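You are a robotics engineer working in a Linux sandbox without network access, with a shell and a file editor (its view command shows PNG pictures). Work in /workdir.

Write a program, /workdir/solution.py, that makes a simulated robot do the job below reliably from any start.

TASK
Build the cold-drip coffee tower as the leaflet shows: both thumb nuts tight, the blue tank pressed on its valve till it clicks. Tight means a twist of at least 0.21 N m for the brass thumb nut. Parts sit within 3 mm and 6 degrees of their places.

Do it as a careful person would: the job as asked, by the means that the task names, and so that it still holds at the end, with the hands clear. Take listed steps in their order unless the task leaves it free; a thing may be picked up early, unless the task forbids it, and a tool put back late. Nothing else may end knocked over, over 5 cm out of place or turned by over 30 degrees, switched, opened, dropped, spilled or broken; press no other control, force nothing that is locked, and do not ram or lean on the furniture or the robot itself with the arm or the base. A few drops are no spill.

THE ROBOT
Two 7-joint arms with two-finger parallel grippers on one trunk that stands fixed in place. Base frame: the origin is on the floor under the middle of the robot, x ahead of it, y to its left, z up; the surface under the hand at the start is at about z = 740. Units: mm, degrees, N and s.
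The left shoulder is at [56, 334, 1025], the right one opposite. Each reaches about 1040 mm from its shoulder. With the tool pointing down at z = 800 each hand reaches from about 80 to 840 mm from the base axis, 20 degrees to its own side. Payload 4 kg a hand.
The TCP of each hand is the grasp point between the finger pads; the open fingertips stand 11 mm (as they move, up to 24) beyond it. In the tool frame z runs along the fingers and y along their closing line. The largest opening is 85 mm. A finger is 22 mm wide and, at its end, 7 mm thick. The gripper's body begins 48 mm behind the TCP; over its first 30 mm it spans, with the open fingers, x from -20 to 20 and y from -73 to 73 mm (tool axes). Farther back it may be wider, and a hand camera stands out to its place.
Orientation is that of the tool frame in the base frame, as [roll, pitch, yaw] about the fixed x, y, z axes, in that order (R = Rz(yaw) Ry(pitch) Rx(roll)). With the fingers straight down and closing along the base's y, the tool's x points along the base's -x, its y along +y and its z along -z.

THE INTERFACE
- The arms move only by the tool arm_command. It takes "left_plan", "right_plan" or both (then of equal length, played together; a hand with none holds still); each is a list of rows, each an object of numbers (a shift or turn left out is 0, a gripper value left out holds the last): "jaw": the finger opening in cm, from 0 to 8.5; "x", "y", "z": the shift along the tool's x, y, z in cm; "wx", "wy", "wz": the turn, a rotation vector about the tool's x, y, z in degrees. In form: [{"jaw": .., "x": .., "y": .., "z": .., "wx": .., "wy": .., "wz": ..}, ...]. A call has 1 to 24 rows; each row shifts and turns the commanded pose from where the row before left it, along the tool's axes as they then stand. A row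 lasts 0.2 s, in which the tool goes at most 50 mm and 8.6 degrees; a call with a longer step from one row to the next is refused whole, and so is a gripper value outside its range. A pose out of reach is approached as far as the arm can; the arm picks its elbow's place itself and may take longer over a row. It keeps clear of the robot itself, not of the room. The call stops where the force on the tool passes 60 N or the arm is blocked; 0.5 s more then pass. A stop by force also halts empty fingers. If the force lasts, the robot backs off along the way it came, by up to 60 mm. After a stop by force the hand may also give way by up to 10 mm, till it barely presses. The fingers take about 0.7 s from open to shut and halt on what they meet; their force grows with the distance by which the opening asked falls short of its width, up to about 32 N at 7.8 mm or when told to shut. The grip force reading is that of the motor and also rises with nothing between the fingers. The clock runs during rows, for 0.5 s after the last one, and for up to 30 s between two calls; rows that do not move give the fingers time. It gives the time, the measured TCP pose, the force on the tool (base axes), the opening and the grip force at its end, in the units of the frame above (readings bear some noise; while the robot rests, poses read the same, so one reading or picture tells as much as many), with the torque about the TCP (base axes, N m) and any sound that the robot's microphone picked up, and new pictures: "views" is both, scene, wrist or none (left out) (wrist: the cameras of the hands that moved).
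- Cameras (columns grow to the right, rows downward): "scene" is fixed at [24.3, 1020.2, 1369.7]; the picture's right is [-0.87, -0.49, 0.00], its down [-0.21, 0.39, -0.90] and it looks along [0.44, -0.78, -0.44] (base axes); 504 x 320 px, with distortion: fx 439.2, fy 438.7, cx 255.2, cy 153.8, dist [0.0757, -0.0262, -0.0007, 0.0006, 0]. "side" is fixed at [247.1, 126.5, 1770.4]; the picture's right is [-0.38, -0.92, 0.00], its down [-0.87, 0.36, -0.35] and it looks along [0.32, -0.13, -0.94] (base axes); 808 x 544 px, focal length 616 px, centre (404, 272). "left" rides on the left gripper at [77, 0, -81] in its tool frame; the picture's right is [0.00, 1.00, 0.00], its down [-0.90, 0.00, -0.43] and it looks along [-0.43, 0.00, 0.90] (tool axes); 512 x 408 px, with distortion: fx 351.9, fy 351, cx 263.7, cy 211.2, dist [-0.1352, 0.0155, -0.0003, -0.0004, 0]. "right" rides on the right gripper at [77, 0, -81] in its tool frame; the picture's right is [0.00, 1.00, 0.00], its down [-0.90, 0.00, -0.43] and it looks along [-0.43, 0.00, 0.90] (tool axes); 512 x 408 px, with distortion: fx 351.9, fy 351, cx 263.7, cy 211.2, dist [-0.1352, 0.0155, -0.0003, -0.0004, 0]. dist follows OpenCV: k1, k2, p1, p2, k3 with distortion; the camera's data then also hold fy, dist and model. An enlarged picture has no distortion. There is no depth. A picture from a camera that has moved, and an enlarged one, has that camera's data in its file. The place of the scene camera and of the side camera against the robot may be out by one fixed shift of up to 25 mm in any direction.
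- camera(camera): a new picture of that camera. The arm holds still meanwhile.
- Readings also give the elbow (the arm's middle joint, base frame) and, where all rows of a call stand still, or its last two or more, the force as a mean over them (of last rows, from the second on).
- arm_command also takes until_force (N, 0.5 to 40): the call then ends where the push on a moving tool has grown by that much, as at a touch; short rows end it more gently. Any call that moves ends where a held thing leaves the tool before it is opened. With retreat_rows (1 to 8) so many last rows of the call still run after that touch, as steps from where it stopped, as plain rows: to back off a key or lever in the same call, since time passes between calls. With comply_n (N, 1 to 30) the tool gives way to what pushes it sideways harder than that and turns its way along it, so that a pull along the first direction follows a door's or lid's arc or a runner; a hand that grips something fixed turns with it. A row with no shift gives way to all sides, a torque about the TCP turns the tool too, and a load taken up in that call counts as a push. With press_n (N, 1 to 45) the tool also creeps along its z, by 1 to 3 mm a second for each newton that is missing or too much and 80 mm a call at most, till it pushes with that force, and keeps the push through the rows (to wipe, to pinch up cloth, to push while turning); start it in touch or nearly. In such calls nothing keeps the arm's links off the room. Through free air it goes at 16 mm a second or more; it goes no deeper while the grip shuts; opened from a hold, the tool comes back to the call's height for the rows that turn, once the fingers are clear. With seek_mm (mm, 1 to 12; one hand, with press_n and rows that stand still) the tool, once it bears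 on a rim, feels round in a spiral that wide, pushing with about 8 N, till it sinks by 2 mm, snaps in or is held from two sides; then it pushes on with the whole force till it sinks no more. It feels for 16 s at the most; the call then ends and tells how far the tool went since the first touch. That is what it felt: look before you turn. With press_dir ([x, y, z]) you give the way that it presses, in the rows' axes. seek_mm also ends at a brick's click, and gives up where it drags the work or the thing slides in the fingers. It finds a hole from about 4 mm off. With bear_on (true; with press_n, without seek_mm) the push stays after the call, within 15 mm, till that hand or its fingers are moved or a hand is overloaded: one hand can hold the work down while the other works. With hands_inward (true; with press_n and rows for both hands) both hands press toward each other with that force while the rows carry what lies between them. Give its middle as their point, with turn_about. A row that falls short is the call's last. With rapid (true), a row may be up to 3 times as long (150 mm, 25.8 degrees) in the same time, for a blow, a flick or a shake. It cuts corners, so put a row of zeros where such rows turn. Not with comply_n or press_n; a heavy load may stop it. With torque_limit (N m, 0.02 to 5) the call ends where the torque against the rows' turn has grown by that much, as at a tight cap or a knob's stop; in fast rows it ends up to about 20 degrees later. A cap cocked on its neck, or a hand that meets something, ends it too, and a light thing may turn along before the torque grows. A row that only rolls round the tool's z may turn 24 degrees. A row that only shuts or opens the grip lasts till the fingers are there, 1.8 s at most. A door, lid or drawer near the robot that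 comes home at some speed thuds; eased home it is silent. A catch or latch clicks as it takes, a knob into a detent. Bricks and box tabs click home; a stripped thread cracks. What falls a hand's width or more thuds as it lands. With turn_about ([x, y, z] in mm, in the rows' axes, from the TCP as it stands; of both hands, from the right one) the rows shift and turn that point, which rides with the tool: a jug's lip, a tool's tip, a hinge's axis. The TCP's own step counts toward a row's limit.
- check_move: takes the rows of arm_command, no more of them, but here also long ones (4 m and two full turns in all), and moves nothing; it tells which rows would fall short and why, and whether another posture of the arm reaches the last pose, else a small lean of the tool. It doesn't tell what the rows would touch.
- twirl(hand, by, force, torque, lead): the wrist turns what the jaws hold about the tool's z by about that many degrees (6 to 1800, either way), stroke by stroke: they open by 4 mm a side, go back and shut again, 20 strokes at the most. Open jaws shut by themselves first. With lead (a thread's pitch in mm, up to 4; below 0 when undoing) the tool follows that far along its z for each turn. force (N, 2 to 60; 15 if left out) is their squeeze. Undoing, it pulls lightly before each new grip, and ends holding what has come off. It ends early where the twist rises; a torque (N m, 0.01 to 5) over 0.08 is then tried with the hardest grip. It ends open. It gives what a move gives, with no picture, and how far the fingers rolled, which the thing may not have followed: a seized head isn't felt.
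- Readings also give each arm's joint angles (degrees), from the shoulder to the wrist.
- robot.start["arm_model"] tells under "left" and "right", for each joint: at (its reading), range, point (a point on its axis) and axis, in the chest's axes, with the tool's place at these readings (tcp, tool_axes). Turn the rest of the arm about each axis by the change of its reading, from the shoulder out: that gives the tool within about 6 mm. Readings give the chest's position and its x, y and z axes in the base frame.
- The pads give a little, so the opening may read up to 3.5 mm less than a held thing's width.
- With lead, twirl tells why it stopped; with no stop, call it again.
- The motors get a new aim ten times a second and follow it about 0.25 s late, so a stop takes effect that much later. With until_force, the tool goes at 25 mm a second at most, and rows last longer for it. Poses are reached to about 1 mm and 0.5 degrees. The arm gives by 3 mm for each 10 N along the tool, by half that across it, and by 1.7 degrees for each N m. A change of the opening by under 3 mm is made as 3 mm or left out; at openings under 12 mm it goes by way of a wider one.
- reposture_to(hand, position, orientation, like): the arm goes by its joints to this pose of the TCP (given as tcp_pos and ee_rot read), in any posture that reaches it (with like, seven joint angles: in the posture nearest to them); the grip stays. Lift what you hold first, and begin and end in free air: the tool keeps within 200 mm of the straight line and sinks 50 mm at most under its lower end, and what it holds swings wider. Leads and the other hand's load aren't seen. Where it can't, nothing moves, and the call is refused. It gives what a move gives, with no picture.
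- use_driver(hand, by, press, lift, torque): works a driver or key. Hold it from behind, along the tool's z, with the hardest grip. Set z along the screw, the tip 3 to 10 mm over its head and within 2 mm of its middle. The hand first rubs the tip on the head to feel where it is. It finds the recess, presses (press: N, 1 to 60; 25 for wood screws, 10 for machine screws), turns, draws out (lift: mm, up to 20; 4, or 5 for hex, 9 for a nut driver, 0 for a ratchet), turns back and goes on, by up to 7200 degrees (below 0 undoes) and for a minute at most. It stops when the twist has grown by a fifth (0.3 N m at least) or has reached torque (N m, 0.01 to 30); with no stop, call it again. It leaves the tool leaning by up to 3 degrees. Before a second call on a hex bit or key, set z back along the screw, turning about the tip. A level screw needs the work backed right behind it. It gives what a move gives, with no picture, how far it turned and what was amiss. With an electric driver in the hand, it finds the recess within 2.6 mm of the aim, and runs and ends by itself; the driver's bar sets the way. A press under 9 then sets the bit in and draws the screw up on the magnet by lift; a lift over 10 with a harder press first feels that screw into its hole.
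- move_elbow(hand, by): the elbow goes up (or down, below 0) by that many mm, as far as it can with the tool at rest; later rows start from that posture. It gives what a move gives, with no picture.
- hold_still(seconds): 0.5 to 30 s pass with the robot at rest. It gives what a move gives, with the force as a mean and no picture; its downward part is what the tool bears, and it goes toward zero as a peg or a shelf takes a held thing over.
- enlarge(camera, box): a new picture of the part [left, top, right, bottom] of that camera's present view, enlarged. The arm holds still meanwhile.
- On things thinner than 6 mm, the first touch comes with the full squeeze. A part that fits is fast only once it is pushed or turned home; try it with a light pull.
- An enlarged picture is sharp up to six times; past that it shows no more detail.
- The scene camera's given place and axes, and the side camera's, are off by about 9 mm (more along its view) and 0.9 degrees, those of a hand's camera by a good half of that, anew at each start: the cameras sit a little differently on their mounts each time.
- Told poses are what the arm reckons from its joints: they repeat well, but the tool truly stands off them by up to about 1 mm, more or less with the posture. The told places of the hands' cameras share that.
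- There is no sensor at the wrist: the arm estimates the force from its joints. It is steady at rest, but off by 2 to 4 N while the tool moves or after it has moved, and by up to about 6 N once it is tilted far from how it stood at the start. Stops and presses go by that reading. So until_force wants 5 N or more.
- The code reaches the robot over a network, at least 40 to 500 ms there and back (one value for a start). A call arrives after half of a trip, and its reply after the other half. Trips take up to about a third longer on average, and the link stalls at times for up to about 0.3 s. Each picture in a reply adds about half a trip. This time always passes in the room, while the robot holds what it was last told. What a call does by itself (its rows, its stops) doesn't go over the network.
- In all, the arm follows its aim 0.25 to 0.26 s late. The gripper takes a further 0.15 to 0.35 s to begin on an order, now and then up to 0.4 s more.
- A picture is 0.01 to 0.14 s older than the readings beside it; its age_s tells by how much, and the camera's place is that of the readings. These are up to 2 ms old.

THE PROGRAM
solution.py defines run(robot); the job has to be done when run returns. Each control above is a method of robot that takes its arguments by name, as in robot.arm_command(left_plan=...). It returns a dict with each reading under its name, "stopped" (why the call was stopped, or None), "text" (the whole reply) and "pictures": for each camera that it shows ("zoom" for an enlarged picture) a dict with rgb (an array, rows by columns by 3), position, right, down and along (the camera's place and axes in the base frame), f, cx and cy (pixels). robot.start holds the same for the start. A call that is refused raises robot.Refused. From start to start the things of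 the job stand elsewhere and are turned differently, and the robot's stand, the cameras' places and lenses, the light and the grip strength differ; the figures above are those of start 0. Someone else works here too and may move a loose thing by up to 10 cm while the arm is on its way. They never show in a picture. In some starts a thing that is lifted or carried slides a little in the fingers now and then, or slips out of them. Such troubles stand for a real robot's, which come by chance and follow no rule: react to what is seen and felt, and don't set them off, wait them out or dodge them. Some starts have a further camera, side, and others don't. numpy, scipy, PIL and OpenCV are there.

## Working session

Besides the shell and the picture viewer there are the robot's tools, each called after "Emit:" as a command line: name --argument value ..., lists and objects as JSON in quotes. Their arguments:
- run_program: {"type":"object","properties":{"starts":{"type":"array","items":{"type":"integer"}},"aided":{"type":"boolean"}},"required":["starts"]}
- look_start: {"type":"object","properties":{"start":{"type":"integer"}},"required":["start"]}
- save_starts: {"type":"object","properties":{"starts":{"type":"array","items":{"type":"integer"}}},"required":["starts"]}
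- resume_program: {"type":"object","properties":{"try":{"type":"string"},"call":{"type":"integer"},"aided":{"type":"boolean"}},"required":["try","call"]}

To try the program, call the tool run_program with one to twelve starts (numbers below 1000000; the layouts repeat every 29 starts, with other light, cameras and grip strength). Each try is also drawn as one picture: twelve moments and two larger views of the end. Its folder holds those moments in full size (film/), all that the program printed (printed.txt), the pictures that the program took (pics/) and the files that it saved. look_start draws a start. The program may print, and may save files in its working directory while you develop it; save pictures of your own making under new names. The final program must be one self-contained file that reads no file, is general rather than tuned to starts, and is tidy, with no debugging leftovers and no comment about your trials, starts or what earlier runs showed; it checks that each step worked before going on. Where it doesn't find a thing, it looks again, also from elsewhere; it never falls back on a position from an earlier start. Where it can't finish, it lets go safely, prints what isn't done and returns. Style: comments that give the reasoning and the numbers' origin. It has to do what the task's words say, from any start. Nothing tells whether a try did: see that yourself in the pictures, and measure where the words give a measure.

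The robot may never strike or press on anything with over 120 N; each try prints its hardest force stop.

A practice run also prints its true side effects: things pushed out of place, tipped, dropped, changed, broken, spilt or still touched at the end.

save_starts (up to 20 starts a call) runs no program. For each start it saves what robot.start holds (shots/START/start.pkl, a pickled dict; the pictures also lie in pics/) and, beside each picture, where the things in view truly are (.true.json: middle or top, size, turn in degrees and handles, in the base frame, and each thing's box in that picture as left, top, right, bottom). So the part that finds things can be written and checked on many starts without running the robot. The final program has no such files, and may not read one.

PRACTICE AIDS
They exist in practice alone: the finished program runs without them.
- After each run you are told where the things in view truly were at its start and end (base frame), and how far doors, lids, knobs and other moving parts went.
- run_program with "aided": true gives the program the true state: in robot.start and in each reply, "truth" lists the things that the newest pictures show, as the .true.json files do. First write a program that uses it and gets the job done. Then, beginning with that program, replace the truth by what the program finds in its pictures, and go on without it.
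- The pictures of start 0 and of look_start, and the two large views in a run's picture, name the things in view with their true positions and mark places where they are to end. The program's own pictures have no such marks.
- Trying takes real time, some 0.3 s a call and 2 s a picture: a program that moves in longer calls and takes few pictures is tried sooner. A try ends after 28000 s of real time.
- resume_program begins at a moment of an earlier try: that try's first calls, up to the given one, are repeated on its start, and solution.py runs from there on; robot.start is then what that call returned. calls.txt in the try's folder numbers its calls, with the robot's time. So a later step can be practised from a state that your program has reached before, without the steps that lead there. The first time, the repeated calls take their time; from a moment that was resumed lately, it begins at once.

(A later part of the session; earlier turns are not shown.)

Emit:
run_program --starts '[93,94,95,96,97,98,99,100]' --aided true

```text
start 93: the program ran to its end; ended at 1357 s after 585 calls; force stops 0; side effects: none; picture: runs/037_start93/film.png
truly, at the start (base frame, mm): tower base middle [648.0, -9.0, 849.0], turned -152.0 degrees; clear carafe middle [487.0, 72.0, 770.0], turned -180.0 degrees; black funnel middle [470.0, 248.0, 748.0], turned 84.0 degrees; dark shelf board middle [572.0, 210.0, 746.0], turned -101.0 degrees; amber grounds cup middle [405.0, 60.0, 767.0], turned 96.0 degrees; mesh filter middle [701.0, 210.0, 761.0], turned -84.0 degrees; white drip spreader middle [713.0, 295.0, 747.0], turned -145.0 degrees; pale shelf board middle [548.0, -226.0, 746.0], turned -146.0 degrees; steel drip valve middle [632.0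, -353.0, 761.0], turned -74.0 degrees; wooden tank lid middle [472.0, -83.0, 752.0], turned -75.0 degrees; brass thumb nut middle [391.0, -5.0, 747.0], turned -75.0 degrees; brass thumb nut middle [378.0, -78.0, 747.0], turned 99.0 degrees; blue water tank middle [460.0, -373.0, 773.0], turned -121.0 degrees
truly, at the end (base frame, mm): tower base middle [623.0, 40.0, 849.0], turned -121.0 degrees; clear carafe middle [623.0, 40.0, 792.0], turned 166.0 degrees; black funnel middle [623.0, 40.0, 822.0], turned 47.0 degrees; dark shelf board middle [623.0, 39.0, 858.0], turned -121.0 degrees; amber grounds cup middle [624.0, 39.0, 869.0], turned 73.0 degrees; mesh filter middle [624.0, 39.0, 866.0], turned -129.0 degrees; white drip spreader middle [624.0, 38.0, 896.0], turned 155.0 degrees; pale shelf board middle [624.0, 39.0, 942.0], turned -121.0 degrees; steel drip valve middle [624.0, 39.0, 947.0], turned -52.0 degrees; wooden tank lid middle [624.0, 39.0, 1023.0], turned -46.0 degrees; brass thumb nut middle [588.0, -20.0, 955.0], turned -124.0 degrees; brass thumb nut middle [659.0, 100.0, 955.0], turned 124.0 degrees; blue water tank middle [624.0, 39.0, 985.0], turned -129.0 degrees
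The tower stands, with both nuts tight and the tank clicked home.

start 94: the program ran to its end; ended at 1131 s after 485 calls; force stops 0; side effects: none; picture: runs/037_start94/film.png
truly, at the start (base frame, mm): tower base middle [472.0, -130.0, 849.0], turned 3.0 degrees; clear carafe middle [571.0, -12.0, 770.0], turned -58.0 degrees; black funnel middle [468.0, 106.0, 748.0], turned -19.0 degrees; dark shelf board middle [712.0, -62.0, 746.0], turned 57.0 degrees; amber grounds cup middle [617.0, 88.0, 767.0], turned -118.0 degrees; mesh filter middle [469.0, 215.0, 761.0], turned -2.0 degrees; white drip spreader middle [498.0, 307.0, 747.0], turned -144.0 degrees; pale shelf board middle [501.0, -335.0, 746.0], turned 83.0 degrees; steel drip valve middle [713.0, -341.0, 761.0], turned -86.0 degrees; wooden tank lid middle [575.0, -520.0, 752.0], turned 107.0 degrees; brass thumb nut middle [375.0, -246.0, 747.0], turned -1.0 degrees; brass thumb nut middle [387.0, -308.0, 747.0], turned -94.0 degrees; blue water tank middle [632.0, -242.0, 773.0], turned 71.0 degrees
truly, at the end (base frame, mm): tower base middle [472.0, -130.0, 849.0], turned 3.0 degrees; clear carafe middle [471.0, -129.0, 792.0], turned -62.0 degrees; black funnel middle [471.0, -130.0, 822.0], turned -31.0 degrees; dark shelf board middle [472.0, -129.0, 858.0], turned 3.0 degrees; amber grounds cup middle [472.0, -130.0, 869.0], turned -115.0 degrees; mesh filter middle [472.0, -130.0, 866.0], turned -14.0 degrees; white drip spreader middle [472.0, -130.0, 896.0], turned -164.0 degrees; pale shelf board middle [472.0, -130.0, 942.0], turned 3.0 degrees; steel drip valve middle [472.0, -130.0, 947.0], turned -54.0 degrees; wooden tank lid middle [472.0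, -129.0, 1023.0], turned 155.0 degrees; brass thumb nut middle [402.0, -133.0, 955.0], turned -11.0 degrees; brass thumb nut middle [541.0, -126.0, 955.0], turned -118.0 degrees; blue water tank middle [472.0, -130.0, 985.0], turned 88.0 degrees
The tower stands, with both nuts tight and the tank clicked home.

start 95: the program ran to its end; ended at 1552 s after 651 calls; force stops 0; side effects: none; picture: runs/037_start95/film.png
truly, at the start (base frame, mm): tower base middle [592.0, -21.0, 849.0], turned -93.0 degrees; clear carafe middle [498.0, 334.0, 770.0], turned 152.0 degrees; black funnel middle [515.0, 156.0, 748.0], turned 164.0 degrees; dark shelf board middle [622.0, 198.0, 746.0], turned -98.0 degrees; amber grounds cup middle [716.0, -152.0, 767.0], turned -63.0 degrees; mesh filter middle [716.0, 257.0, 761.0], turned -130.0 degrees; white drip spreader middle [670.0, 379.0, 747.0], turned 179.0 degrees; pale shelf board middle [557.0, -268.0, 746.0], turned -122.0 degrees; steel drip valve middle [442.0, -238.0, 761.0], turned 120.0 degrees; wooden tank lid middle [728.0, -291.0, 752.0], turned -67.0 degrees; brass thumb nut middle [477.0, -94.0, 747.0], turned -2.0 degrees; brass thumb nut middle [691.0, -19.0, 747.0], turned 59.0 degrees; blue water tank middle [732.0, 49.0, 773.0], turned 87.0 degrees
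truly, at the end (base frame, mm): tower base middle [592.0, -21.0, 849.0], turned -93.0 degrees; clear carafe middle [593.0, -22.0, 792.0], turned 38.0 degrees; black funnel middle [593.0, -21.0, 822.0], turned 164.0 degrees; dark shelf board middle [593.0, -21.0, 858.0], turned -93.0 degrees; amber grounds cup middle [593.0, -21.0, 869.0], turned -30.0 degrees; mesh filter middle [593.0, -21.0, 866.0], turned 138.0 degrees; white drip spreader middle [592.0, -21.0, 896.0], turned 109.0 degrees; pale shelf board middle [592.0, -21.0, 942.0], turned -93.0 degrees; wooden tank lid middle [592.0, -20.0, 1023.0], turned -42.0 degrees; brass thumb nut middle [589.0, -91.0, 955.0], turned -114.0 degrees; brass thumb nut middle [596.0, 49.0, 955.0], turned 61.0 degrees; blue water tank middle [592.0, -21.0, 985.0], turned 87.0 degrees
The tower stands, with both nuts tight and the tank clicked home.

start 96: the program ran to its end; ended at 1387 s after 528 calls; force stops 0; side effects: none; picture: runs/037_start96/film.png
truly, at the start (base frame, mm): tower base middle [617.0, -44.0, 849.0], turned 10.0 degrees; clear carafe middle [427.0, 61.0, 770.0], turned -87.0 degrees; black funnel middle [728.0, 458.0, 748.0], turned -112.0 degrees; dark shelf board middle [552.0, 423.0, 746.0], turned 105.0 degrees; amber grounds cup middle [675.0, 284.0, 767.0], turned -27.0 degrees; mesh filter middle [749.0, 136.0, 761.0], turned 150.0 degrees; white drip spreader middle [553.0, 104.0, 747.0], turned -149.0 degrees; pale shelf board middle [735.0, -210.0, 746.0], turned -166.0 degrees; steel drip valve middle [388.0, -336.0, 761.0], turned -128.0 degrees; wooden tank lid middle [656.0, -397.0, 752.0], turned 2.0 degrees; brass thumb nut middle [455.0, -27.0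, 747.0], turned -40.0 degrees; brass thumb nut middle [468.0, -229.0, 747.0], turned 77.0 degrees; blue water tank middle [538.0, -422.0, 773.0], turned -134.0 degrees; leaflet middle [911.0, 74.0, 873.0], turned -95.0 degrees
truly, at the end (base frame, mm): tower base middle [580.0, -72.0, 849.0], turned 25.0 degrees; clear carafe middle [580.0, -71.0, 792.0], turned -84.0 degrees; black funnel middle [580.0, -71.0, 822.0], turned -141.0 degrees; dark shelf board middle [580.0, -72.0, 858.0], turned -155.0 degrees; amber grounds cup middle [581.0, -72.0, 869.0], turned -25.0 degrees; mesh filter middle [581.0, -72.0, 866.0], turned 152.0 degrees; white drip spreader middle [581.0, -71.0, 896.0], turned -162.0 degrees; pale shelf board middle [580.0, -72.0, 942.0], turned -156.0 degrees; steel drip valve middle [580.0, -72.0, 947.0], turned -126.0 degrees; wooden tank lid middle [580.0, -72.0, 1023.0], turned 26.0 degrees; brass thumb nut middle [516.0, -101.0, 955.0], turned -103.0 degrees; brass thumb nut middle [643.0, -43.0, 955.0], turned 69.0 degrees; blue water tank middle [580.0, -72.0, 985.0], turned -111.0 degrees
The tower stands, with both nuts tight and the tank clicked home.

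start 97: the program ran to its end; ended at 1353 s after 597 calls; force stops 0; side effects: none; picture: runs/037_start97/film.png
truly, at the start (base frame, mm): tower base middle [593.0, -240.0, 849.0], turned 12.0 degrees; clear carafe middle [411.0, -209.0, 770.0], turned -174.0 degrees; black funnel middle [437.0, 176.0, 748.0], turned -118.0 degrees; dark shelf board middle [583.0, 89.0, 746.0], turned 84.0 degrees; amber grounds cup middle [402.0, -61.0, 767.0], turned -24.0 degrees; mesh filter middle [719.0, 381.0, 761.0], turned -115.0 degrees; white drip spreader middle [533.0, 321.0, 747.0], turned -146.0 degrees; pale shelf board middle [537.0, -421.0, 746.0], turned -138.0 degrees; steel drip valve middle [400.0, -310.0, 761.0], turned -103.0 degrees; wooden tank lid middle [675.0, 29.0, 752.0], turned -85.0 degrees; brass thumb nut middle [529.0, -109.0, 747.0], turned 164.0 degrees; brass thumb nut middle [707.0, -380.0, 747.0], turned -109.0 degrees; blue water tank middle [698.0, 122.0, 773.0], turned -142.0 degrees; leaflet middle [893.0, -21.0, 873.0], turned -94.0 degrees
truly, at the end (base frame, mm): tower base middle [593.0, -240.0, 849.0], turned 12.0 degrees; clear carafe middle [594.0, -241.0, 792.0], turned -169.0 degrees; black funnel middle [593.0, -241.0, 822.0], turned -112.0 degrees; dark shelf board middle [594.0, -241.0, 858.0], turned 12.0 degrees; amber grounds cup middle [593.0, -241.0, 869.0], turned -63.0 degrees; mesh filter middle [594.0, -242.0, 866.0], turned 166.0 degrees; white drip spreader middle [594.0, -240.0, 896.0], turned -179.0 degrees; pale shelf board middle [594.0, -241.0, 942.0], turned 12.0 degrees; steel drip valve middle [594.0, -241.0, 947.0], turned -135.0 degrees; wooden tank lid middle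 [594.0, -241.0, 1023.0], turned -96.0 degrees; brass thumb nut middle [525.0, -255.0, 955.0], turned 107.0 degrees; brass thumb nut middle [662.0, -226.0, 955.0], turned -135.0 degrees; blue water tank middle [594.0, -241.0, 985.0], turned -156.0 degrees
The tower stands, with both nuts tight and the tank clicked home.

start 98: the program ran to its end; ended at 1275 s after 548 calls; force stops 0; side effects: none; picture: runs/037_start98/film.png
truly, at the start (base frame, mm): tower base middle [492.0, -81.0, 849.0], turned 84.0 degrees; clear carafe middle [504.0, 176.0, 770.0], turned -69.0 degrees; black funnel middle [500.0, 72.0, 748.0], turned 9.0 degrees; dark shelf board middle [669.0, 83.0, 746.0], turned 142.0 degrees; amber grounds cup middle [534.0, 277.0, 767.0], turned -123.0 degrees; mesh filter middle [709.0, -85.0, 761.0], turned -129.0 degrees; white drip spreader middle [666.0, 222.0, 747.0], turned -68.0 degrees; pale shelf board middle [692.0, -194.0, 746.0], turned 15.0 degrees; steel drip valve middle [521.0, -490.0, 761.0], turned 44.0 degrees; wooden tank lid middle [536.0, -249.0, 752.0], turned -157.0 degrees; brass thumb nut middle [554.0, -339.0, 747.0], turned 128.0 degrees; brass thumb nut middle [678.0, -378.0, 747.0], turned 52.0 degrees; blue water tank middle [834.0, -299.0, 773.0], turned -169.0 degrees; leaflet middle [921.0, 22.0, 873.0], turned -95.0 degrees
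truly, at the end (base frame, mm): tower base middle [492.0, -81.0, 849.0], turned 84.0 degrees; clear carafe middle [493.0, -80.0, 792.0], turned -78.0 degrees; black funnel middle [493.0, -80.0, 822.0], turned -16.0 degrees; dark shelf board middle [493.0, -81.0, 858.0], turned 84.0 degrees; amber grounds cup middle [492.0, -80.0, 869.0], turned -139.0 degrees; mesh filter middle [492.0, -79.0, 866.0], turned -115.0 degrees; white drip spreader middle [492.0, -80.0, 896.0], turned -97.0 degrees; pale shelf board middle [493.0, -82.0, 942.0], turned 84.0 degrees; steel drip valve middle [493.0, -81.0, 947.0], turned 112.0 degrees; wooden tank lid middle [493.0, -81.0, 1023.0], turned -108.0 degrees; brass thumb nut middle [485.0, -150.0, 955.0], turned 131.0 degrees; brass thumb nut middle [500.0, -11.0, 955.0], turned 77.0 degrees; blue water tank middle [493.0, -81.0, 985.0], turned -140.0 degrees
The tower stands, with both nuts tight and the tank clicked home.

start 99: the program ran to its end; ended at 1308 s after 500 calls; force stops 0; side effects: none; picture: runs/037_start99/film.png
truly, at the start (base frame, mm): tower base middle [564.0, -33.0, 849.0], turned -174.0 degrees; clear carafe middle [529.0, 193.0, 770.0], turned -166.0 degrees; black funnel middle [418.0, 158.0, 748.0], turned -89.0 degrees; dark shelf board middle [514.0, 287.0, 746.0], turned 2.0 degrees; amber grounds cup middle [615.0, 124.0, 767.0], turned -9.0 degrees; mesh filter middle [809.0, 300.0, 761.0], turned 44.0 degrees; white drip spreader middle [769.0, 390.0, 747.0], turned 4.0 degrees; pale shelf board middle [527.0, -279.0, 746.0], turned 100.0 degrees; steel drip valve middle [431.0, -168.0, 761.0], turned -55.0 degrees; wooden tank lid middle [416.0, -306.0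, 752.0], turned -143.0 degrees; brass thumb nut middle [425.0, 79.0, 747.0], turned 24.0 degrees; brass thumb nut middle [393.0, -35.0, 747.0], turned 141.0 degrees; blue water tank middle [660.0, -163.0, 773.0], turned 26.0 degrees
truly, at the end (base frame, mm): tower base middle [564.0, -33.0, 849.0], turned -174.0 degrees; clear carafe middle [564.0, -32.0, 792.0], turned -167.0 degrees; black funnel middle [564.0, -32.0, 822.0], turned -105.0 degrees; dark shelf board middle [564.0, -32.0, 858.0], turned 6.0 degrees; amber grounds cup middle [565.0, -33.0, 869.0], turned -7.0 degrees; mesh filter middle [566.0, -34.0, 866.0], turned 15.0 degrees; white drip spreader middle [565.0, -33.0, 896.0], turned -22.0 degrees; pale shelf board middle [564.0, -33.0, 942.0], turned 6.0 degrees; steel drip valve middle [565.0, -33.0, 947.0], turned -31.0 degrees; wooden tank lid middle [565.0, -33.0, 1023.0], turned -76.0 degrees; brass thumb nut middle [633.0, -25.0, 955.0], turned -20.0 degrees; brass thumb nut middle [494.0, -40.0, 955.0], turned 147.0 degrees; blue water tank middle [565.0, -33.0, 985.0], turned 40.0 degrees
The tower stands, with both nuts tight and the tank clicked home.

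start 100: the program ran to its end; ended at 2122 s after 923 calls; force stops 0; side effects: dt nut0 on the floor; picture: runs/037_start100/film.png
truly, at the start (base frame, mm): tower base middle [635.0, 8.0, 849.0], turned -90.0 degrees; clear carafe middle [474.0, 146.0, 770.0], turned 36.0 degrees; black funnel middle [758.0, 281.0, 748.0], turned 176.0 degrees; dark shelf board middle [576.0, 242.0, 746.0], turned -97.0 degrees; amber grounds cup middle [506.0, 55.0, 767.0], turned -7.0 degrees; mesh filter middle [680.0, 245.0, 761.0], turned 59.0 degrees; white drip spreader middle [793.0, 49.0, 747.0], turned 45.0 degrees; pale shelf board middle [656.0, -413.0, 746.0], turned 129.0 degrees; steel drip valve middle [680.0, -201.0, 761.0], turned 46.0 degrees; wooden tank lid middle [514.0, -268.0, 752.0], turned 80.0 degrees; brass thumb nut middle [499.0, -192.0, 747.0], turned -39.0 degrees; brass thumb nut middle [732.0, -108.0, 747.0], turned -135.0 degrees; blue water tank middle [490.0, -31.0, 773.0], turned 19.0 degrees
truly, at the end (base frame, mm): tower base middle [635.0, 8.0, 849.0], turned -90.0 degrees; clear carafe middle [635.0, 8.0, 792.0], turned 29.0 degrees; black funnel middle [636.0, 8.0, 822.0], turned 131.0 degrees; dark shelf board middle [635.0, 8.0, 858.0], turned -90.0 degrees; amber grounds cup middle [635.0, 7.0, 869.0], turned -7.0 degrees; mesh filter middle [636.0, 7.0, 866.0], turned 29.0 degrees; white drip spreader middle [636.0, 7.0, 896.0], turned 0.0 degrees; pale shelf board middle [635.0, 7.0, 942.0], turned -90.0 degrees; steel drip valve middle [680.0, -201.0, 761.0], turned 46.0 degrees; wooden tank lid middle [514.0, -268.0, 752.0], turned 80.0 degrees; brass thumb nut middle [37.0, 216.0, 14.0],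 turned -140.0 degrees; brass thumb nut middle [635.0, -62.0, 955.0], turned -136.0 degrees; blue water tank middle [473.0, -121.0, 773.0], turned 25.0 degrees
Starting afresh: the nut cannot be found.
Starting afresh: the nut cannot be found.
Starting afresh: the nut cannot be found.
Starting afresh: the nut cannot be found.
Not done: nut, valve, tank, lid.
```

View /workdir/runs/036_start92/film.png

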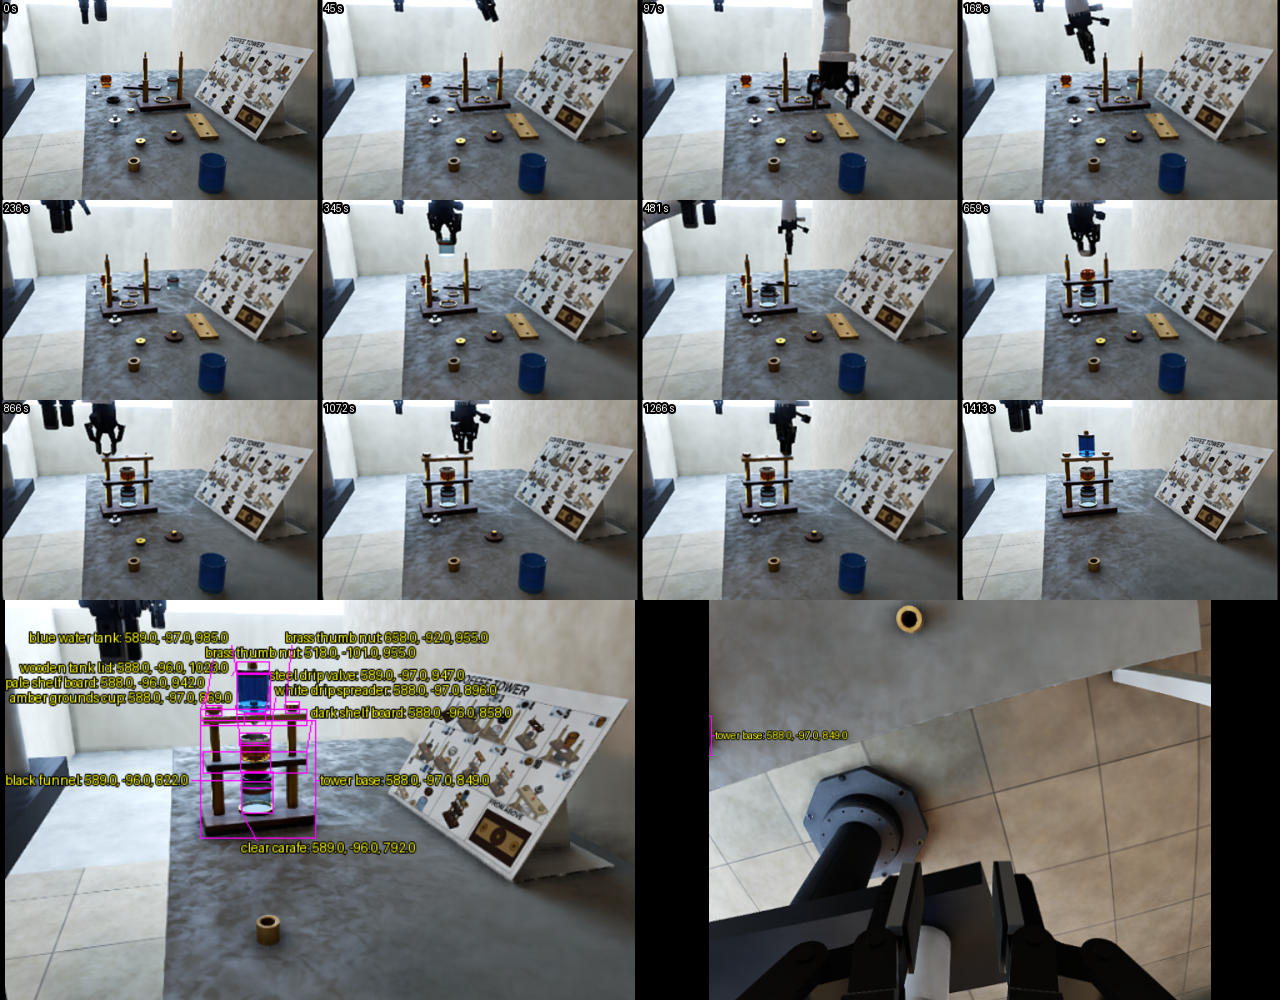

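```bash
cd /workdir; cat dev/lg.sh; cat src/z_dev.py | head -130; grep -n "nut\|Looking\|thud" runs/037_start100/log.txt | cut -c1-260 | head -60
```

```text
#!/bin/bash
# short digest of the logs of a run; misses of a search are only counted
for d in /workdir/runs/$1*; do echo "#### $(basename $d)"; grep -E "!!|dragged|inspect|== DROP|SHUNT|TRUTH|tilt [1-9][0-9]*->|Error|^end|False|leant|seek moved|blocked|passed its limit" $d/log.txt | grep -v "!!.*The tower stands" | sed 's/the [a-z]* arm stopped on its way\( up\)\?: stopped in row [0-9]* ([a-z ]*): the held thing left the tool.*/SLIP/; /on its way\( up\)\?: the held thing left/d; s/Looking again: //; s/ arm_command//; s/ F \[[^]]*\] \[[^]]*\]//; s/ time: .*//; s/\.0\b//g; s/\. / /g; s/\.\]/]/g; s/  */ /g; s/ 740\]/]/; s/ [0-9]*s m=/ m=/; s/inspect/ins/; s/ row [0-9]* at//; s/ low -\?0\(\.[0-9]\)\? / /' | awk '/ ins .* m=0\.[0-4]/{k++; next} {if(k){printf " (%d misses)\n",k; k=0} print}' | grep -vE "ins .* tilt [0-3] .* tilt 0( dyaw.*)?$" | uniq -f2 | cut -c1-${2:-130} | head -${3:-45}; done


# ---- development hooks
import os, pickle, builtins, inspect, time as _time
_LOG = open('log.txt', 'w') if os.path.exists('.link') else None
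np.set_printoptions(precision=2, suppress=True, linewidth=220)
def log(*a): builtins.print(*a, file=_LOG, flush=True)
def print(*a): log(f"  !! #{_state['n']}", *a); builtins.print(str(a[0])[:70]) if not str(a[0]).startswith('Looking') else 0; _abort(str(a[0]))
def _abort(text):
    if text.startswith('Starting afresh'):
        import traceback; log('\n'.join(l for l in traceback.format_exc().split('\n') if not l.startswith('    ') and ' in g' not in l)[-500:])
    if text.startswith('Starting afresh') and globals().get('ABORT'): raise KeyboardInterrupt
REC = dict(fits=[], survey=[]); TRUTH = {}; _state = dict(n=0, match=0)
def _short(n): return {'dark shelf board': 'dark board', 'pale shelf board': 'pale board'}.get(n, n.split()[-1])
def _note(r):
    seen = {}
    for t in r.get('truth', []): seen.setdefault(_short(t['name']), []).append(t)
    for n, ts in seen.items():
        if n == 'nut' and len(ts) < 2:
            old = TRUTH.get(n, [])
            if len(old) == 2: old.sort(key=lambda o: np.linalg.norm(np.array(o['centre']) - ts[0]['centre'])); old[0] = ts[0]
            elif not old or np.linalg.norm(np.array(old[0]['centre']) - ts[0]['centre']) > 20: TRUTH[n] = old + ts
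        else: TRUTH[n] = ts
class Spy:
    def __init__(s, robot): s._r = robot; s.start = robot.start; s.Refused = robot.Refused; _note(robot.start)
    def __getattr__(s, name):
        def f(**k):
            r = getattr(s._r, name)(**k); _state['n'] += 1; _note(r)
            if 'time' in r: _state['t'] = r['time']
            extra = [l for l in r['text'].split('\n') if l and not l.startswith(('stops so far', 'left_', 'right_', 'time', 'chest', 'left joints', 'right joints'))]
            extra = [l for l in extra if not l.startswith('hardest press')]
            if name == 'move_elbow': extra.append(f"by {k['by']:.0f}")
            if name not in ('enlarge', 'camera') and (extra or r['stopped']):
                h = k.get('hand') or ('left' if 'left_plan' in k else 'right')
                log(f"      #{_state['n']} {name} {[e.replace('the force on the tool changed by as much as was asked', 'touch').split(';')[0] for e in extra]} F", r.get(h + '_contact_force'), r.get(h + '_moment'), r.get(h + '_tcp_pos'), r.get(h + '_width'), r.get(h + '_joint angles') if name == 'twirl' else '')
            return r
        return f
def _err(thing):
    if thing.name == 'post' and 'base' in TRUTH:
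        t = TRUTH['base'][0]; ts = [dict(t, centre=np.array(t['centre']) + x * heading(t['yaw'])) for x in (-70, 70)]
    else: ts = TRUTH.get(thing.name, [])
    if not ts: return None, None
    c = thing.to_world(UP * thing.kind.top / 2)
    t = min(ts, key=lambda t: np.linalg.norm(t['centre'] - c))
    return c - t['centre'], t
def _true(thing):
    e, t = _err(thing)
    return '' if t is None else f"err {e.round(1)} tilt {t['tilt']}" + (f" dyaw {wrap(2 * (thing.yaw - t['yaw'])) / 2:.1f}" if thing.kind.oblong else '')
def _pack(v): return dict(n=_state['n'], jpg=cv2.imencode('.jpg', v.rgb, [cv2.IMWRITE_JPEG_QUALITY, 97])[1], f=v.focal, c=v.centre, place=v.told_place, axes=v.told_axes, mount=v.arm.mount.copy(), clear=cv2.imencode('.png', v.clear.astype(np.uint8))[1], hand=v.arm.name)
_fit = fit
def fit(views, thing, twists, spans, *a, **k):
    found, match = _fit(views, thing, twists, spans, *a, **k); self = views[0]
    if len(views) > 1 or a or k: return found, match
    fr = inspect.currentframe(); who = []
    while fr.f_back and len(who) < 5:
        fr = fr.f_back
        if fr.f_code.co_name != 'g': who.append(fr.f_code.co_name)
    if 'examine' not in who and 'best_rest' not in who and ('solve_mount' not in who or spans[0] == 1):
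        ang = Rotation.from_matrix(found.axes @ thing.axes.T).as_rotvec(degrees=True)
        if who[0] not in ('solve_mount', 'check_hold', 'grip') and 'solve_mount' not in who: log(f"    #{_state['n']} fit {thing.name} {who[1] if who[0] == 'update' else who[0]} m={match:.2f} d={(found.place - thing.place).round(1)}" + (f" a={ang[2]:.2f}" if thing.kind.oblong else '') + f" {_true(found)}")
        _state['match'] = match
        REC['fits'].append(dict(_pack(self), who=who, name=thing.name, guess=(thing.place, thing.axes), found=(found.place, found.axes), match=match, twists=twists, spans=spans,
            tool=(self.arm.place, self.arm.axes), opening=self.arm.opening, truth=pickle.loads(pickle.dumps(TRUTH.get(thing.name if thing.name != 'post' else 'base')))))
    return found, match
def _wrap(cls, name, after=None, before=None):
    f = getattr(cls, name)
    def g(self, *a, **k):
        if before: before(self, *a, **k)
        r = f(self, *a, **k)
        if after: after(self, r, *a, **k)
        return r
    setattr(cls, name, g)
_wrap(Job, 'install', before=lambda s, *a: log(f"== #{_state['n']} t={_state.get('t')} install", a))
_wrap(Job, 'plan', after=lambda s, m, part, seat, *a: m.arm and log(f"  SHUNT {part.name} {m.arm.name} {m.start.round()} -> {m.end.round()} jaw {m.opening:.0f} cost {m.cost:.1f}") if isinstance(m, Shunt) else m.arm and log(f"  plan {part.name} at {part.place[:2].round()} {m.arm.name} pitch {m.pitch} az {m.azimuth:.0f}->{m.end_azimuth:.0f} cost {m.cost:.1f}", '' if m.goal is seat else f'RELAY {m.goal.place[:2].round()} tilt {part.tilt:.0f}->{m.goal.tilt:.0f}'))
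_wrap(Job, 'lower', after=lambda s, r, arm, pose, lead: log(f"  #{_state['n']} lower short {r:.1f} lateral {(arm.place[:2] - pose[:2]).round(1)} F {arm.reading('contact_force')}"))
def _route(s, r, arm, goal, jaw=None):
    j = np.array(arm.reading('joint angles')); d = j - posture(arm.side, arm.pose)[0]; e = arm.pose - goal; e[3] = wrap(e[3])
    if abs(e[[0, 1, 3, 4]]).max() > 4 or abs(d[[4, 5, 6]]).max() > 35: log(f"    #{_state['n']} route {arm.name} miss {e.round()} joints {j.round()} off {d.round()}")
_wrap(Job, 'route', after=_route)
_wrap(Arm, 'settle', after=lambda s, r, pose: (np.hypot(*(s.place - pose[:3])[:2]) > 0.3) and log(f"    #{_state['n']} settle left {s.place - pose[:3]}"))
_wrap(Arm, 'seek', before=lambda s: _state.update(p=s.place), after=lambda s, r: log('  seek moved', s.place - _state['p'], s.readings['text'].split(chr(10))[0][:200], s.readings['stopped']))
_wrap(Arm, 'reposture', before=lambda s, pose: log(f"    #{_state['n']} reposture {s.name} elbow off", (s.reading('elbow') - posture(s.side, s.pose)[2]).round()))
def _h0(s, arm): _state['hold'] = arm.hold
def _h1(s, r, arm):
    p, a = _state.pop('hold'); log(f"    #{_state['n']} hold {arm.load.name} m={_state['match']:.2f}/{arm.match:.2f} d={(arm.hold[0] - p).round(1)} a={Rotation.from_matrix(arm.hold[1] @ a.T).as_rotvec(degrees=True).round(1)} {_true(arm.held())}")
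_wrap(Job, 'check_hold', before=_h0, after=_h1)
_wrap(Job, 'plan_drag', after=lambda s, r: log('  drag', s.base.place.round(), round(s.base.yaw), '->', r[2][-1].place.round(), round(r[2][-1].yaw), r[0].arm.name, r[0].pitch, round(r[0].azimuth), [t.name for t in r[3]]))
_wrap(Job, 'drag_base', after=lambda s, r, *a: log('  dragged to', s.base.place.round(), round(s.base.yaw)))
def _look(s, v, points=None, margin=0):
    if points is None: REC['survey'].append(dict(_pack(v), truth=pickle.loads(pickle.dumps(TRUTH))))
_wrap(Arm, 'look', after=_look)
def _surv(s, r, *a):
    es = [(t.name, np.linalg.norm(_err(t)[0]).round(1)) for t in s.others(*s.tower) if t.name != 'leaflet' and _err(t)[1]]
    log(f"  survey #{_state['n']} worst", sorted(es, key=lambda e: -e[1])[:2], 'tube', [t.place[:2].round() for t in s.things if t.name == 'tube']); log('  base', _true(s.base)); REC.setdefault('truth', pickle.loads(pickle.dumps(TRUTH)))
    REC.setdefault('maps', []).append((_state['n'], [(t.name, t.place, t.axes) for t in s.things])); REC.setdefault('states', []).append((_state['n'], [dict(vars(t), built=t in s.tower) for t in s.things], s.area))
def _odd(): return {k: [(t['centre'], t['tilt']) for t in v if t['tilt'] > 3 or 3 < t['foot_top_z'][0] - TABLE < 70] for k, v in TRUTH.items() if k != 'carafe' or v[0]['centre'][2] != 792 if any(t['tilt'] > 3 or 3 < t['foot_top_z'][0] - TABLE < 70 for t in v)}
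_sv = Job.survey
def survey(self, *a):
    try: _sv(self, *a)
    finally:
        if _odd(): log('  TRUTH odd', _odd())
Job.survey = survey
_wrap(Job, 'survey', after=_surv)
_br = best_rest
def best_rest(views, name, place, propped):
    t0 = _time.process_time(); t, m = _br(views, name, place, propped); log(f"  #{_state['n']} inspect {name} at {place.round()} {_time.process_time() - t0:.0f}s m={m:.2f} tilt {t.tilt:.0f} low {t.corners()[:, 2].min() - TABLE:.1f} {_true(t)}")
    REC.setdefault('inspect', []).append(dict(n=_state['n'], name=name, place=place, views=[_pack(v) for v in views], truth=_err(t)[1])); return t, m
_sm = solve_mount
def solve_mount(arm, mark, views):
    ok = _sm(arm, mark, views)
    d = np.array([_fit([v], mark, np.eye(6)[:3], [1, 1, 1])[0].place - mark.place for v in views])
    log(f"  mount {arm.name} {ok} on {mark.name} {arm.mount} rms {np.sqrt((d ** 2).mean(0))} {_true(mark)}"); return ok
_run = run
def run(robot):
    try: _run(Spy(robot))
    except KeyboardInterrupt: pass
    except Exception:
        import traceback; log('\n'.join(l for l in traceback.format_exc().split('\n') if not l.startswith('    ') and ' in g' not in l)[-700:]); builtins.print(traceback.format_exc().strip().split('\n')[-1][:200])
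    log('end', _state['n'], _state['t'], {k: [(t['centre'], t['tilt']) for t in v] for k, v in TRUTH.items() if any(t['tilt'] > 2 for t in v)}); pickle.dump(REC, open('rec.pkl', 'wb'))
86:== #295 t=503.2 install ('nut', 'pale board', -70.0)
87:  plan nut at [ 732. -108.] right pitch 0 az 15->23 cost 8.8 
89:    #297 fit nut approach m=1.16 d=[-0.4  0.8  0. ] err [-0.2  0.8  0. ] tilt 0
91:    #301 fit nut grip m=1.02 d=[-0.5 -0.1  0. ] err [-0.8  0.6  0. ] tilt 0
92:    #305 fit nut grip m=0.96 d=[-0.3 -0.1  0. ] err [-1.1  0.5  0. ] tilt 0
94:    #311 hold nut m=1.15/0.96 d=[0. 0. 0.] a=[0. 0. 0.] err [-1.5  0.4 -0.1] tilt 0
114:== #351 t=791.5 install ('nut', 'pale board', 70.0)
115:  plan nut at [ 499. -191.] left pitch 0 az -60->-22 cost 5.4 
116:    #354 fit nut approach m=1.09 d=[ 1.  -2.3  0. ] err [ 0.7 -1.2  0. ] tilt 0
117:    #357 fit nut grip m=0.94 d=[0.3 0.2 0. ] err [ 1.  -0.9  0. ] tilt 0
118:    #366 fit nut grip m=1.00 d=[-0.  0.  0.] err [ 1.  -0.9  0. ] tilt 1
120:    #372 hold nut m=1.20/1.00 d=[-0.8  0.6  0.1] a=[-0. -1.  0.] err [ 0.5 -0.7 -1.1] tilt 1
126:      #385 arm_command ['heard: thud'] F [-1.4, 0.0, 0.9] [0.06, -0.01, 0.18] [637.8, 76.5, 983.5] 34.3 
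127:      #386 twirl ['heard: thud, thud, thud', 'fingers rolled: 0.0', 'strokes: 0', 'stopped: the jaws are shut, and hold nothing'] F [-1.2, -0.1, 1.0] [0.05, 0.02, 0.17] [637.8, 76.9, 983.4] 0.0 [26.1, 48.9, 7.5, 42.7, -5.5, 88.8, -67.1]
128:  !! #386 Looking again: the nut is not between the fingers.
133:  #442 inspect nut at [633.  78. 948.] 15s m=0.58 tilt 66 low 224.7 err [ -6.1 126.6  23.4] tilt 0
134:  TRUTH odd {'nut': [([37.0, 216.0, 14.0], 90)]}
139:  #492 inspect nut at [635.  77. 955.] 15s m=0.48 tilt 95 low 211.8 err [ 24.9 139.7  11.1] tilt 0
140:  TRUTH odd {'nut': [([37.0, 216.0, 14.0], 90)]}
143:  !! #492 Starting afresh: the nut cannot be found.
148:<run_path>.Trouble: the nut cannot be found
154:  TRUTH odd {'nut': [([37.0, 216.0, 14.0], 90)]}
157:== #543 t=1223.9 install ('nut', 'pale board', 70.0)
160:  #594 inspect nut at [636.  77. 955.] 15s m=0.56 tilt 80 low 215.9 err [ 26.8 138.2  15. ] tilt 0
161:  TRUTH odd {'nut': [([37.0, 216.0, 14.0], 90)]}
164:  !! #594 Starting afresh: the nut cannot be found.
169:<run_path>.Trouble: the nut cannot be found
175:  TRUTH odd {'nut': [([37.0, 216.0, 14.0], 90)]}
178:== #645 t=1450.9 install ('nut', 'pale board', 70.0)
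181:  #696 inspect nut at [635.  77. 955.] 16s m=0.61 tilt 96 low 216.2 err [ 24.9 138.5  15.5] tilt 0
182:  TRUTH odd {'nut': [([37.0, 216.0, 14.0], 90)]}
183:  survey #696 worst [('nut', np.float64(141.6)), ('valve', np.float64(1.7))] tube [array([ 499., -329.])]
185:  plan nut at [667.  77.] right pitch 52.0 az 0->150 cost 16.7 RELAY [520.  40.] tilt 96->0
186:    #699 fit nut approach m=0.88 d=[-1.6  2.1  0. ] err [ 23.3 140.6  15.5] tilt 0
187:    #702 fit nut grip m=0.07 d=[ 0.1 -0.8  0. ] err [ 23.4 140.4  15.5] tilt 0
188:  !! #706 Looking again: the fingers shut to 0.0 mm on the nut.
191:  #759 inspect nut at [658.  79. 956.] 16s m=0.55 tilt 62 low 226.4 err [ -2.5 125.4  24.9] tilt 0
194:  #767 inspect nut at [520.  40. 733.] 3s m=0.03 tilt 4 low -7.1 err [-115.9  102.2 -214.6] tilt 0
195:  TRUTH odd {'nut': [([37.0, 216.0, 14.0], 90)]}
201:  #819 inspect nut at [635.  77. 955.] 16s m=0.48 tilt 76 low 216.0 err [ -9.6 160.   15. ] tilt 0
202:  TRUTH odd {'nut': [([37.0, 216.0, 14.0], 90)]}
205:  !! #819 Starting afresh: the nut cannot be found.
210:<run_path>.Trouble: the nut cannot be found
216:  TRUTH odd {'nut': [([37.0, 216.0, 14.0], 90)]}
219:== #870 t=1982.0 install ('nut', 'pale board', 70.0)
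222:  #921 inspect nut at [635.  77. 955.] 15s m=0.57 tilt 66 low 227.0 err [ -5.6 126.7  25.8] tilt 0
223:  TRUTH odd {'nut': [([37.0, 216.0, 14.0], 90)]}
226:  !! #921 Starting afresh: the nut cannot be found.
231:<run_path>.Trouble: the nut cannot be found
233:  !! #923 Not done: nut, valve, tank, lid.
234:end 923 2122.2 {'nut': [([37.0, 216.0, 14.0], 90), ([635.0, -62.0, 955.0], 0)]}
```

View /workdir/runs/037_start100/film.png

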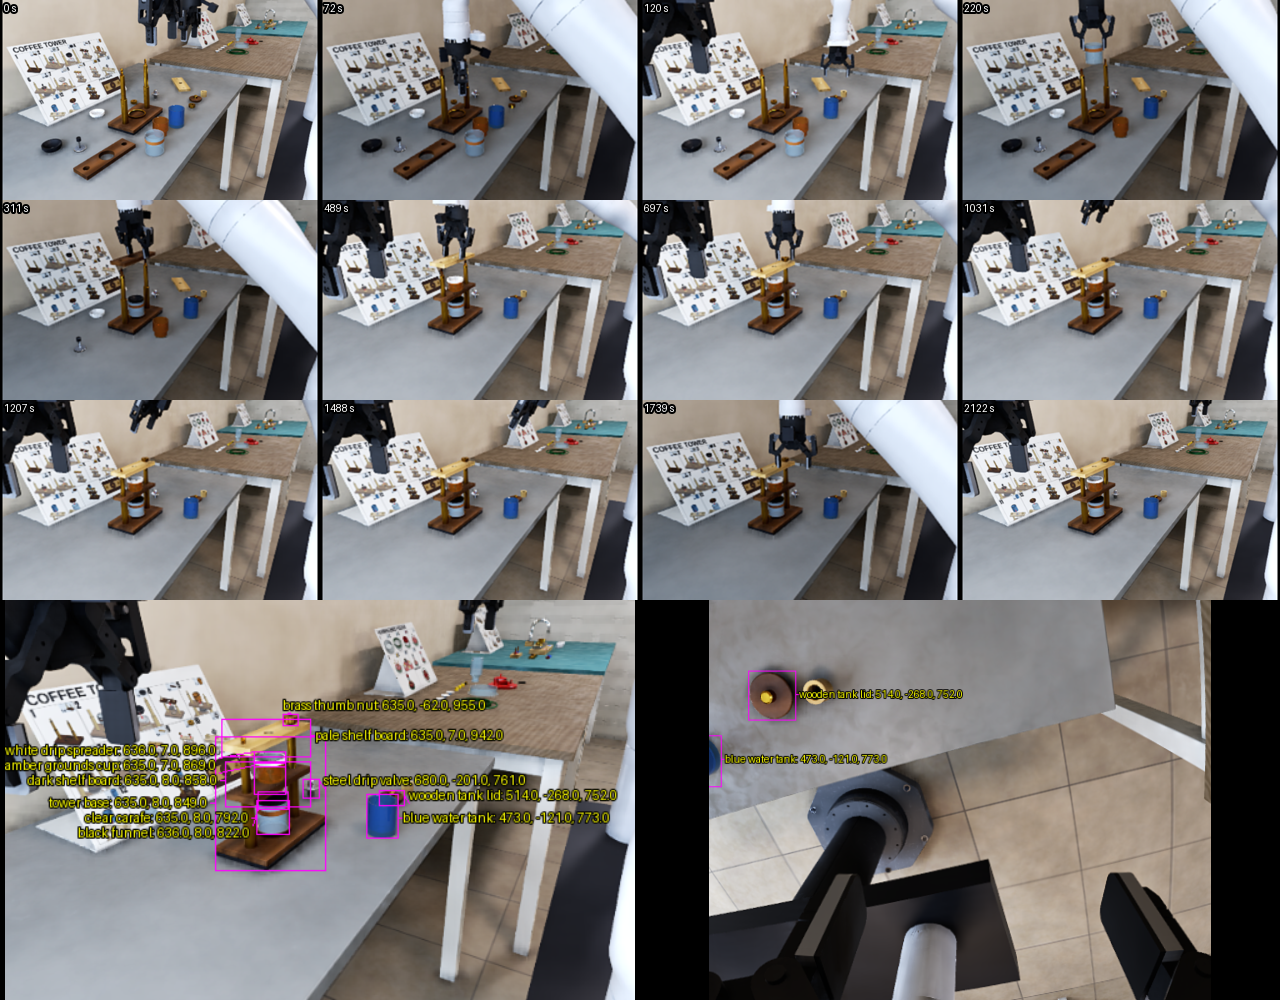

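```bash
cd /workdir; sed -n 93,128p runs/037_start100/log.txt | cut -c1-330; sed -n 373,388p runs/037_start100/calls.txt | cut -c1-300
```

```text
    #309 fit pale board insert m=1.63 d=[0.6 0.4 0. ] a=0.22 err [-0.4  1.5  0. ] tilt 0 dyaw -0.1
    #311 hold nut m=1.15/0.96 d=[0. 0. 0.] a=[0. 0. 0.] err [-1.5  0.4 -0.1] tilt 0
      #315 arm_command ['stopped in row 6 (right hand): touch'] F [2.2, -1.2, 0.9] [0.32, 0.24, -0.01] [635.6, -61.6, 982.1] 27.3 
  #315 lower short 0.1 lateral [-0.5  0. ] F [2.2, -1.2, 0.9]
      #317 twirl ['fingers rolled: 140.0', 'strokes: 3'] F [0.1, -0.4, 0.7] [0.19, -0.07, -0.1] [635.3, -62.4, 981.5] 41.6 [24.2, 49.5, -1.9, 41.9, 1.4, 88.5, -68.5]
      #319 twirl ['fingers rolled: 140.0', 'strokes: 2'] F [-0.7, -1.9, 1.6] [0.46, -0.21, -0.09] [635.1, -61.7, 980.5] 41.1 [26.6, 49.3, 5.4, 42.3, -4.3, 88.4, -67.6]
      #321 twirl ['fingers rolled: 140.0', 'strokes: 2'] F [1.9, 1.0, 2.6] [-0.06, 0.12, 0.05] [634.2, -61.1, 980.4] 41.6 [27.1, 49.4, 6.5, 42.2, -5.0, 88.6, -67.2]
      #323 twirl ['fingers rolled: 140.0', 'strokes: 2'] F [0.8, -0.4, 1.7] [0.18, 0.07, 0.02] [635.1, -61.8, 980.1] 41.6 [27.3, 49.5, 7.3, 42.0, -5.5, 88.8, -67.0]
      #325 twirl ['fingers rolled: 140.0', 'strokes: 2'] F [0.9, 0.7, 1.4] [0.09, 0.06, 0.01] [634.4, -61.5, 980.0] 41.1 [27.6, 49.3, 7.9, 42.4, -6.0, 88.5, -67.0]
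      #327 twirl ['fingers rolled: 140.0', 'strokes: 2'] F [-0.3, 1.7, 1.3] [-0.11, -0.17, -0.02] [635.0, -61.9, 979.6] 41.6 [27.7, 49.4, 8.4, 42.5, -6.3, 88.4, -66.8]
      #329 twirl ['fingers rolled: 140.0', 'strokes: 2'] F [1.1, -0.2, 0.4] [0.08, 0.07, 0.03] [634.6, -61.6, 979.1] 41.6 [27.8, 49.4, 8.7, 42.5, -6.8, 88.4, -66.5]
      #331 twirl ['fingers rolled: 140.0', 'strokes: 2'] F [-1.2, -0.1, 1.0] [0.1, -0.28, 0.01] [634.6, -61.7, 978.5] 41.1 [28.0, 49.5, 9.2, 42.3, -7.0, 88.6, -66.2]
      #333 twirl ['fingers rolled: 140.0', 'strokes: 2'] F [0.6, -1.0, 2.9] [0.24, 0.08, -0.03] [634.7, -61.5, 978.0] 41.6 [28.1, 49.5, 9.4, 42.5, -7.1, 88.4, -66.5]
      #335 twirl ['fingers rolled: 140.0', 'strokes: 2'] F [0.9, 0.8, 0.9] [-0.02, 0.25, -0.02] [634.8, -61.8, 977.8] 41.6 [28.0, 49.5, 9.4, 42.6, -7.2, 88.3, -66.2]
      #337 twirl ['fingers rolled: 140.0', 'strokes: 2'] F [-0.3, -0.1, 1.3] [0.1, -0.07, 0.04] [634.7, -61.7, 977.4] 41.1 [28.1, 49.6, 9.6, 42.4, -7.3, 88.6, -66.3]
      #339 twirl ['fingers rolled: 140.0', 'strokes: 2'] F [0.7, -0.1, 0.4] [0.17, 0.05, 0.09] [634.3, -61.6, 977.3] 41.6 [28.3, 49.4, 9.8, 43.0, -7.3, 88.0, -66.2]
      #341 twirl ['fingers rolled: 140.0', 'strokes: 2'] F [1.2, 0.8, 1.6] [-0.07, 0.08, -0.02] [634.7, -61.4, 976.3] 41.6 [28.3, 49.6, 10.0, 42.7, -7.5, 88.3, -66.6]
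      #343 twirl ['fingers rolled: 140.0', 'strokes: 2'] F [2.0, -0.6, 0.5] [0.23, 0.27, 0.06] [634.8, -61.8, 975.9] 41.1 [28.3, 49.3, 10.0, 43.3, -7.6, 87.7, -65.9]
      #345 twirl ['fingers rolled: 140.0', 'strokes: 2'] F [1.2, 0.5, 1.7] [-0.03, 0.2, 0.04] [635.0, -62.1, 975.6] 41.6 [28.3, 49.4, 10.1, 43.2, -7.7, 87.8, -66.3]
      #347 twirl ['fingers rolled: 87.0', 'strokes: 3', 'stopped: the twist at the wrist rose to the torque asked for'] F [0.3, -0.5, 0.3] [0.2, 0.03, 0.03] [634.9, -61.8, 975.1] 42.1 [21.3, 49.7, -10.7, 43.3, 8.1, 87.1, 36.1]
      #349 twirl ['fingers rolled: 1.0', 'strokes: 2', 'stopped: the twist at the wrist rose to the torque asked for'] F [-0.3, 1.3, -0.8] [-0.07, -0.02, 0.02] [635.3, -61.6, 975.6] 41.1 [23.9, 49.8, -3.2, 42.4, 2.5, 87.9, -0.4]
== #351 t=791.5 install ('nut', 'pale board', 70.0)
  plan nut at [ 499. -191.] left pitch 0 az -60->-22 cost 5.4 
    #354 fit nut approach m=1.09 d=[ 1.  -2.3  0. ] err [ 0.7 -1.2  0. ] tilt 0
    #357 fit nut grip m=0.94 d=[0.3 0.2 0. ] err [ 1.  -0.9  0. ] tilt 0
    #366 fit nut grip m=1.00 d=[-0.  0.  0.] err [ 1.  -0.9  0. ] tilt 1
    #370 fit pale board insert m=1.84 d=[ 2.7 -2.6  0. ] a=-0.87 err [ 2.3 -1.1  0. ] tilt 0 dyaw 0.0
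    #372 hold nut m=1.20/1.00 d=[-0.8  0.6  0.1] a=[-0. -1.  0.] err [ 0.5 -0.7 -1.1] tilt 1
      #379 arm_command ['stopped in row 5 (left hand): touch'] F [-0.9, 1.1, 0.9] [-0.07, -0.13, 0.09] [638.2, 76.4, 984.3] 27.6 
      #380 arm_command ['stopped in row 4 (left hand): touch'] F [-1.0, 0.8, 1.0] [-0.02, -0.19, 0.11] [638.1, 76.4, 984.3] 27.6 
  #380 lower short 2.8 lateral [0.3 0.4] F [-1.0, 0.8, 1.0]
      #382 twirl ['fingers rolled: 140.0', 'strokes: 2'] F [-1.5, -0.5, 0.7] [0.07, -0.28, 0.14] [637.8, 76.9, 983.4] 41.6 [15.4, 50.6, -24.5, 42.7, 18.4, 89.1, 62.0]
      #384 twirl ['fingers rolled: 140.0', 'strokes: 2'] F [-0.8, -0.1, 0.8] [0.01, -0.07, -0.16] [638.5, 77.6, 984.1] 34.3 [17.1, 50.2, -19.4, 42.1, 14.7, 89.4, 64.3]
      #385 arm_command ['heard: thud'] F [-1.4, 0.0, 0.9] [0.06, -0.01, 0.18] [637.8, 76.5, 983.5] 34.3 
      #386 twirl ['heard: thud, thud, thud', 'fingers rolled: 0.0', 'strokes: 0', 'stopped: the jaws are shut, and hold nothing'] F [-1.2, -0.1, 1.0] [0.05, 0.02, 0.17] [637.8, 76.9, 983.4] 0.0 [26.1, 48.9, 7.5, 42.7, -5.5, 88.8, -67.1]
  !! #386 Looking again: the nut is not between the fingers.
373 828.4 s arm_command
374 829.5 s arm_command
375 830.7 s arm_command
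376 832.0 s arm_command
377 833.2 s arm_command
378 834.4 s arm_command
379 836.2 s arm_command
380 837.7 s arm_command
381 840.8 s arm_command
382 849.0 s twirl
383 854.1 s arm_command
384 863.0 s twirl
385 868.2 s arm_command
386 871.0 s twirl
387 872.7 s arm_command
388 873.6 s arm_command
```

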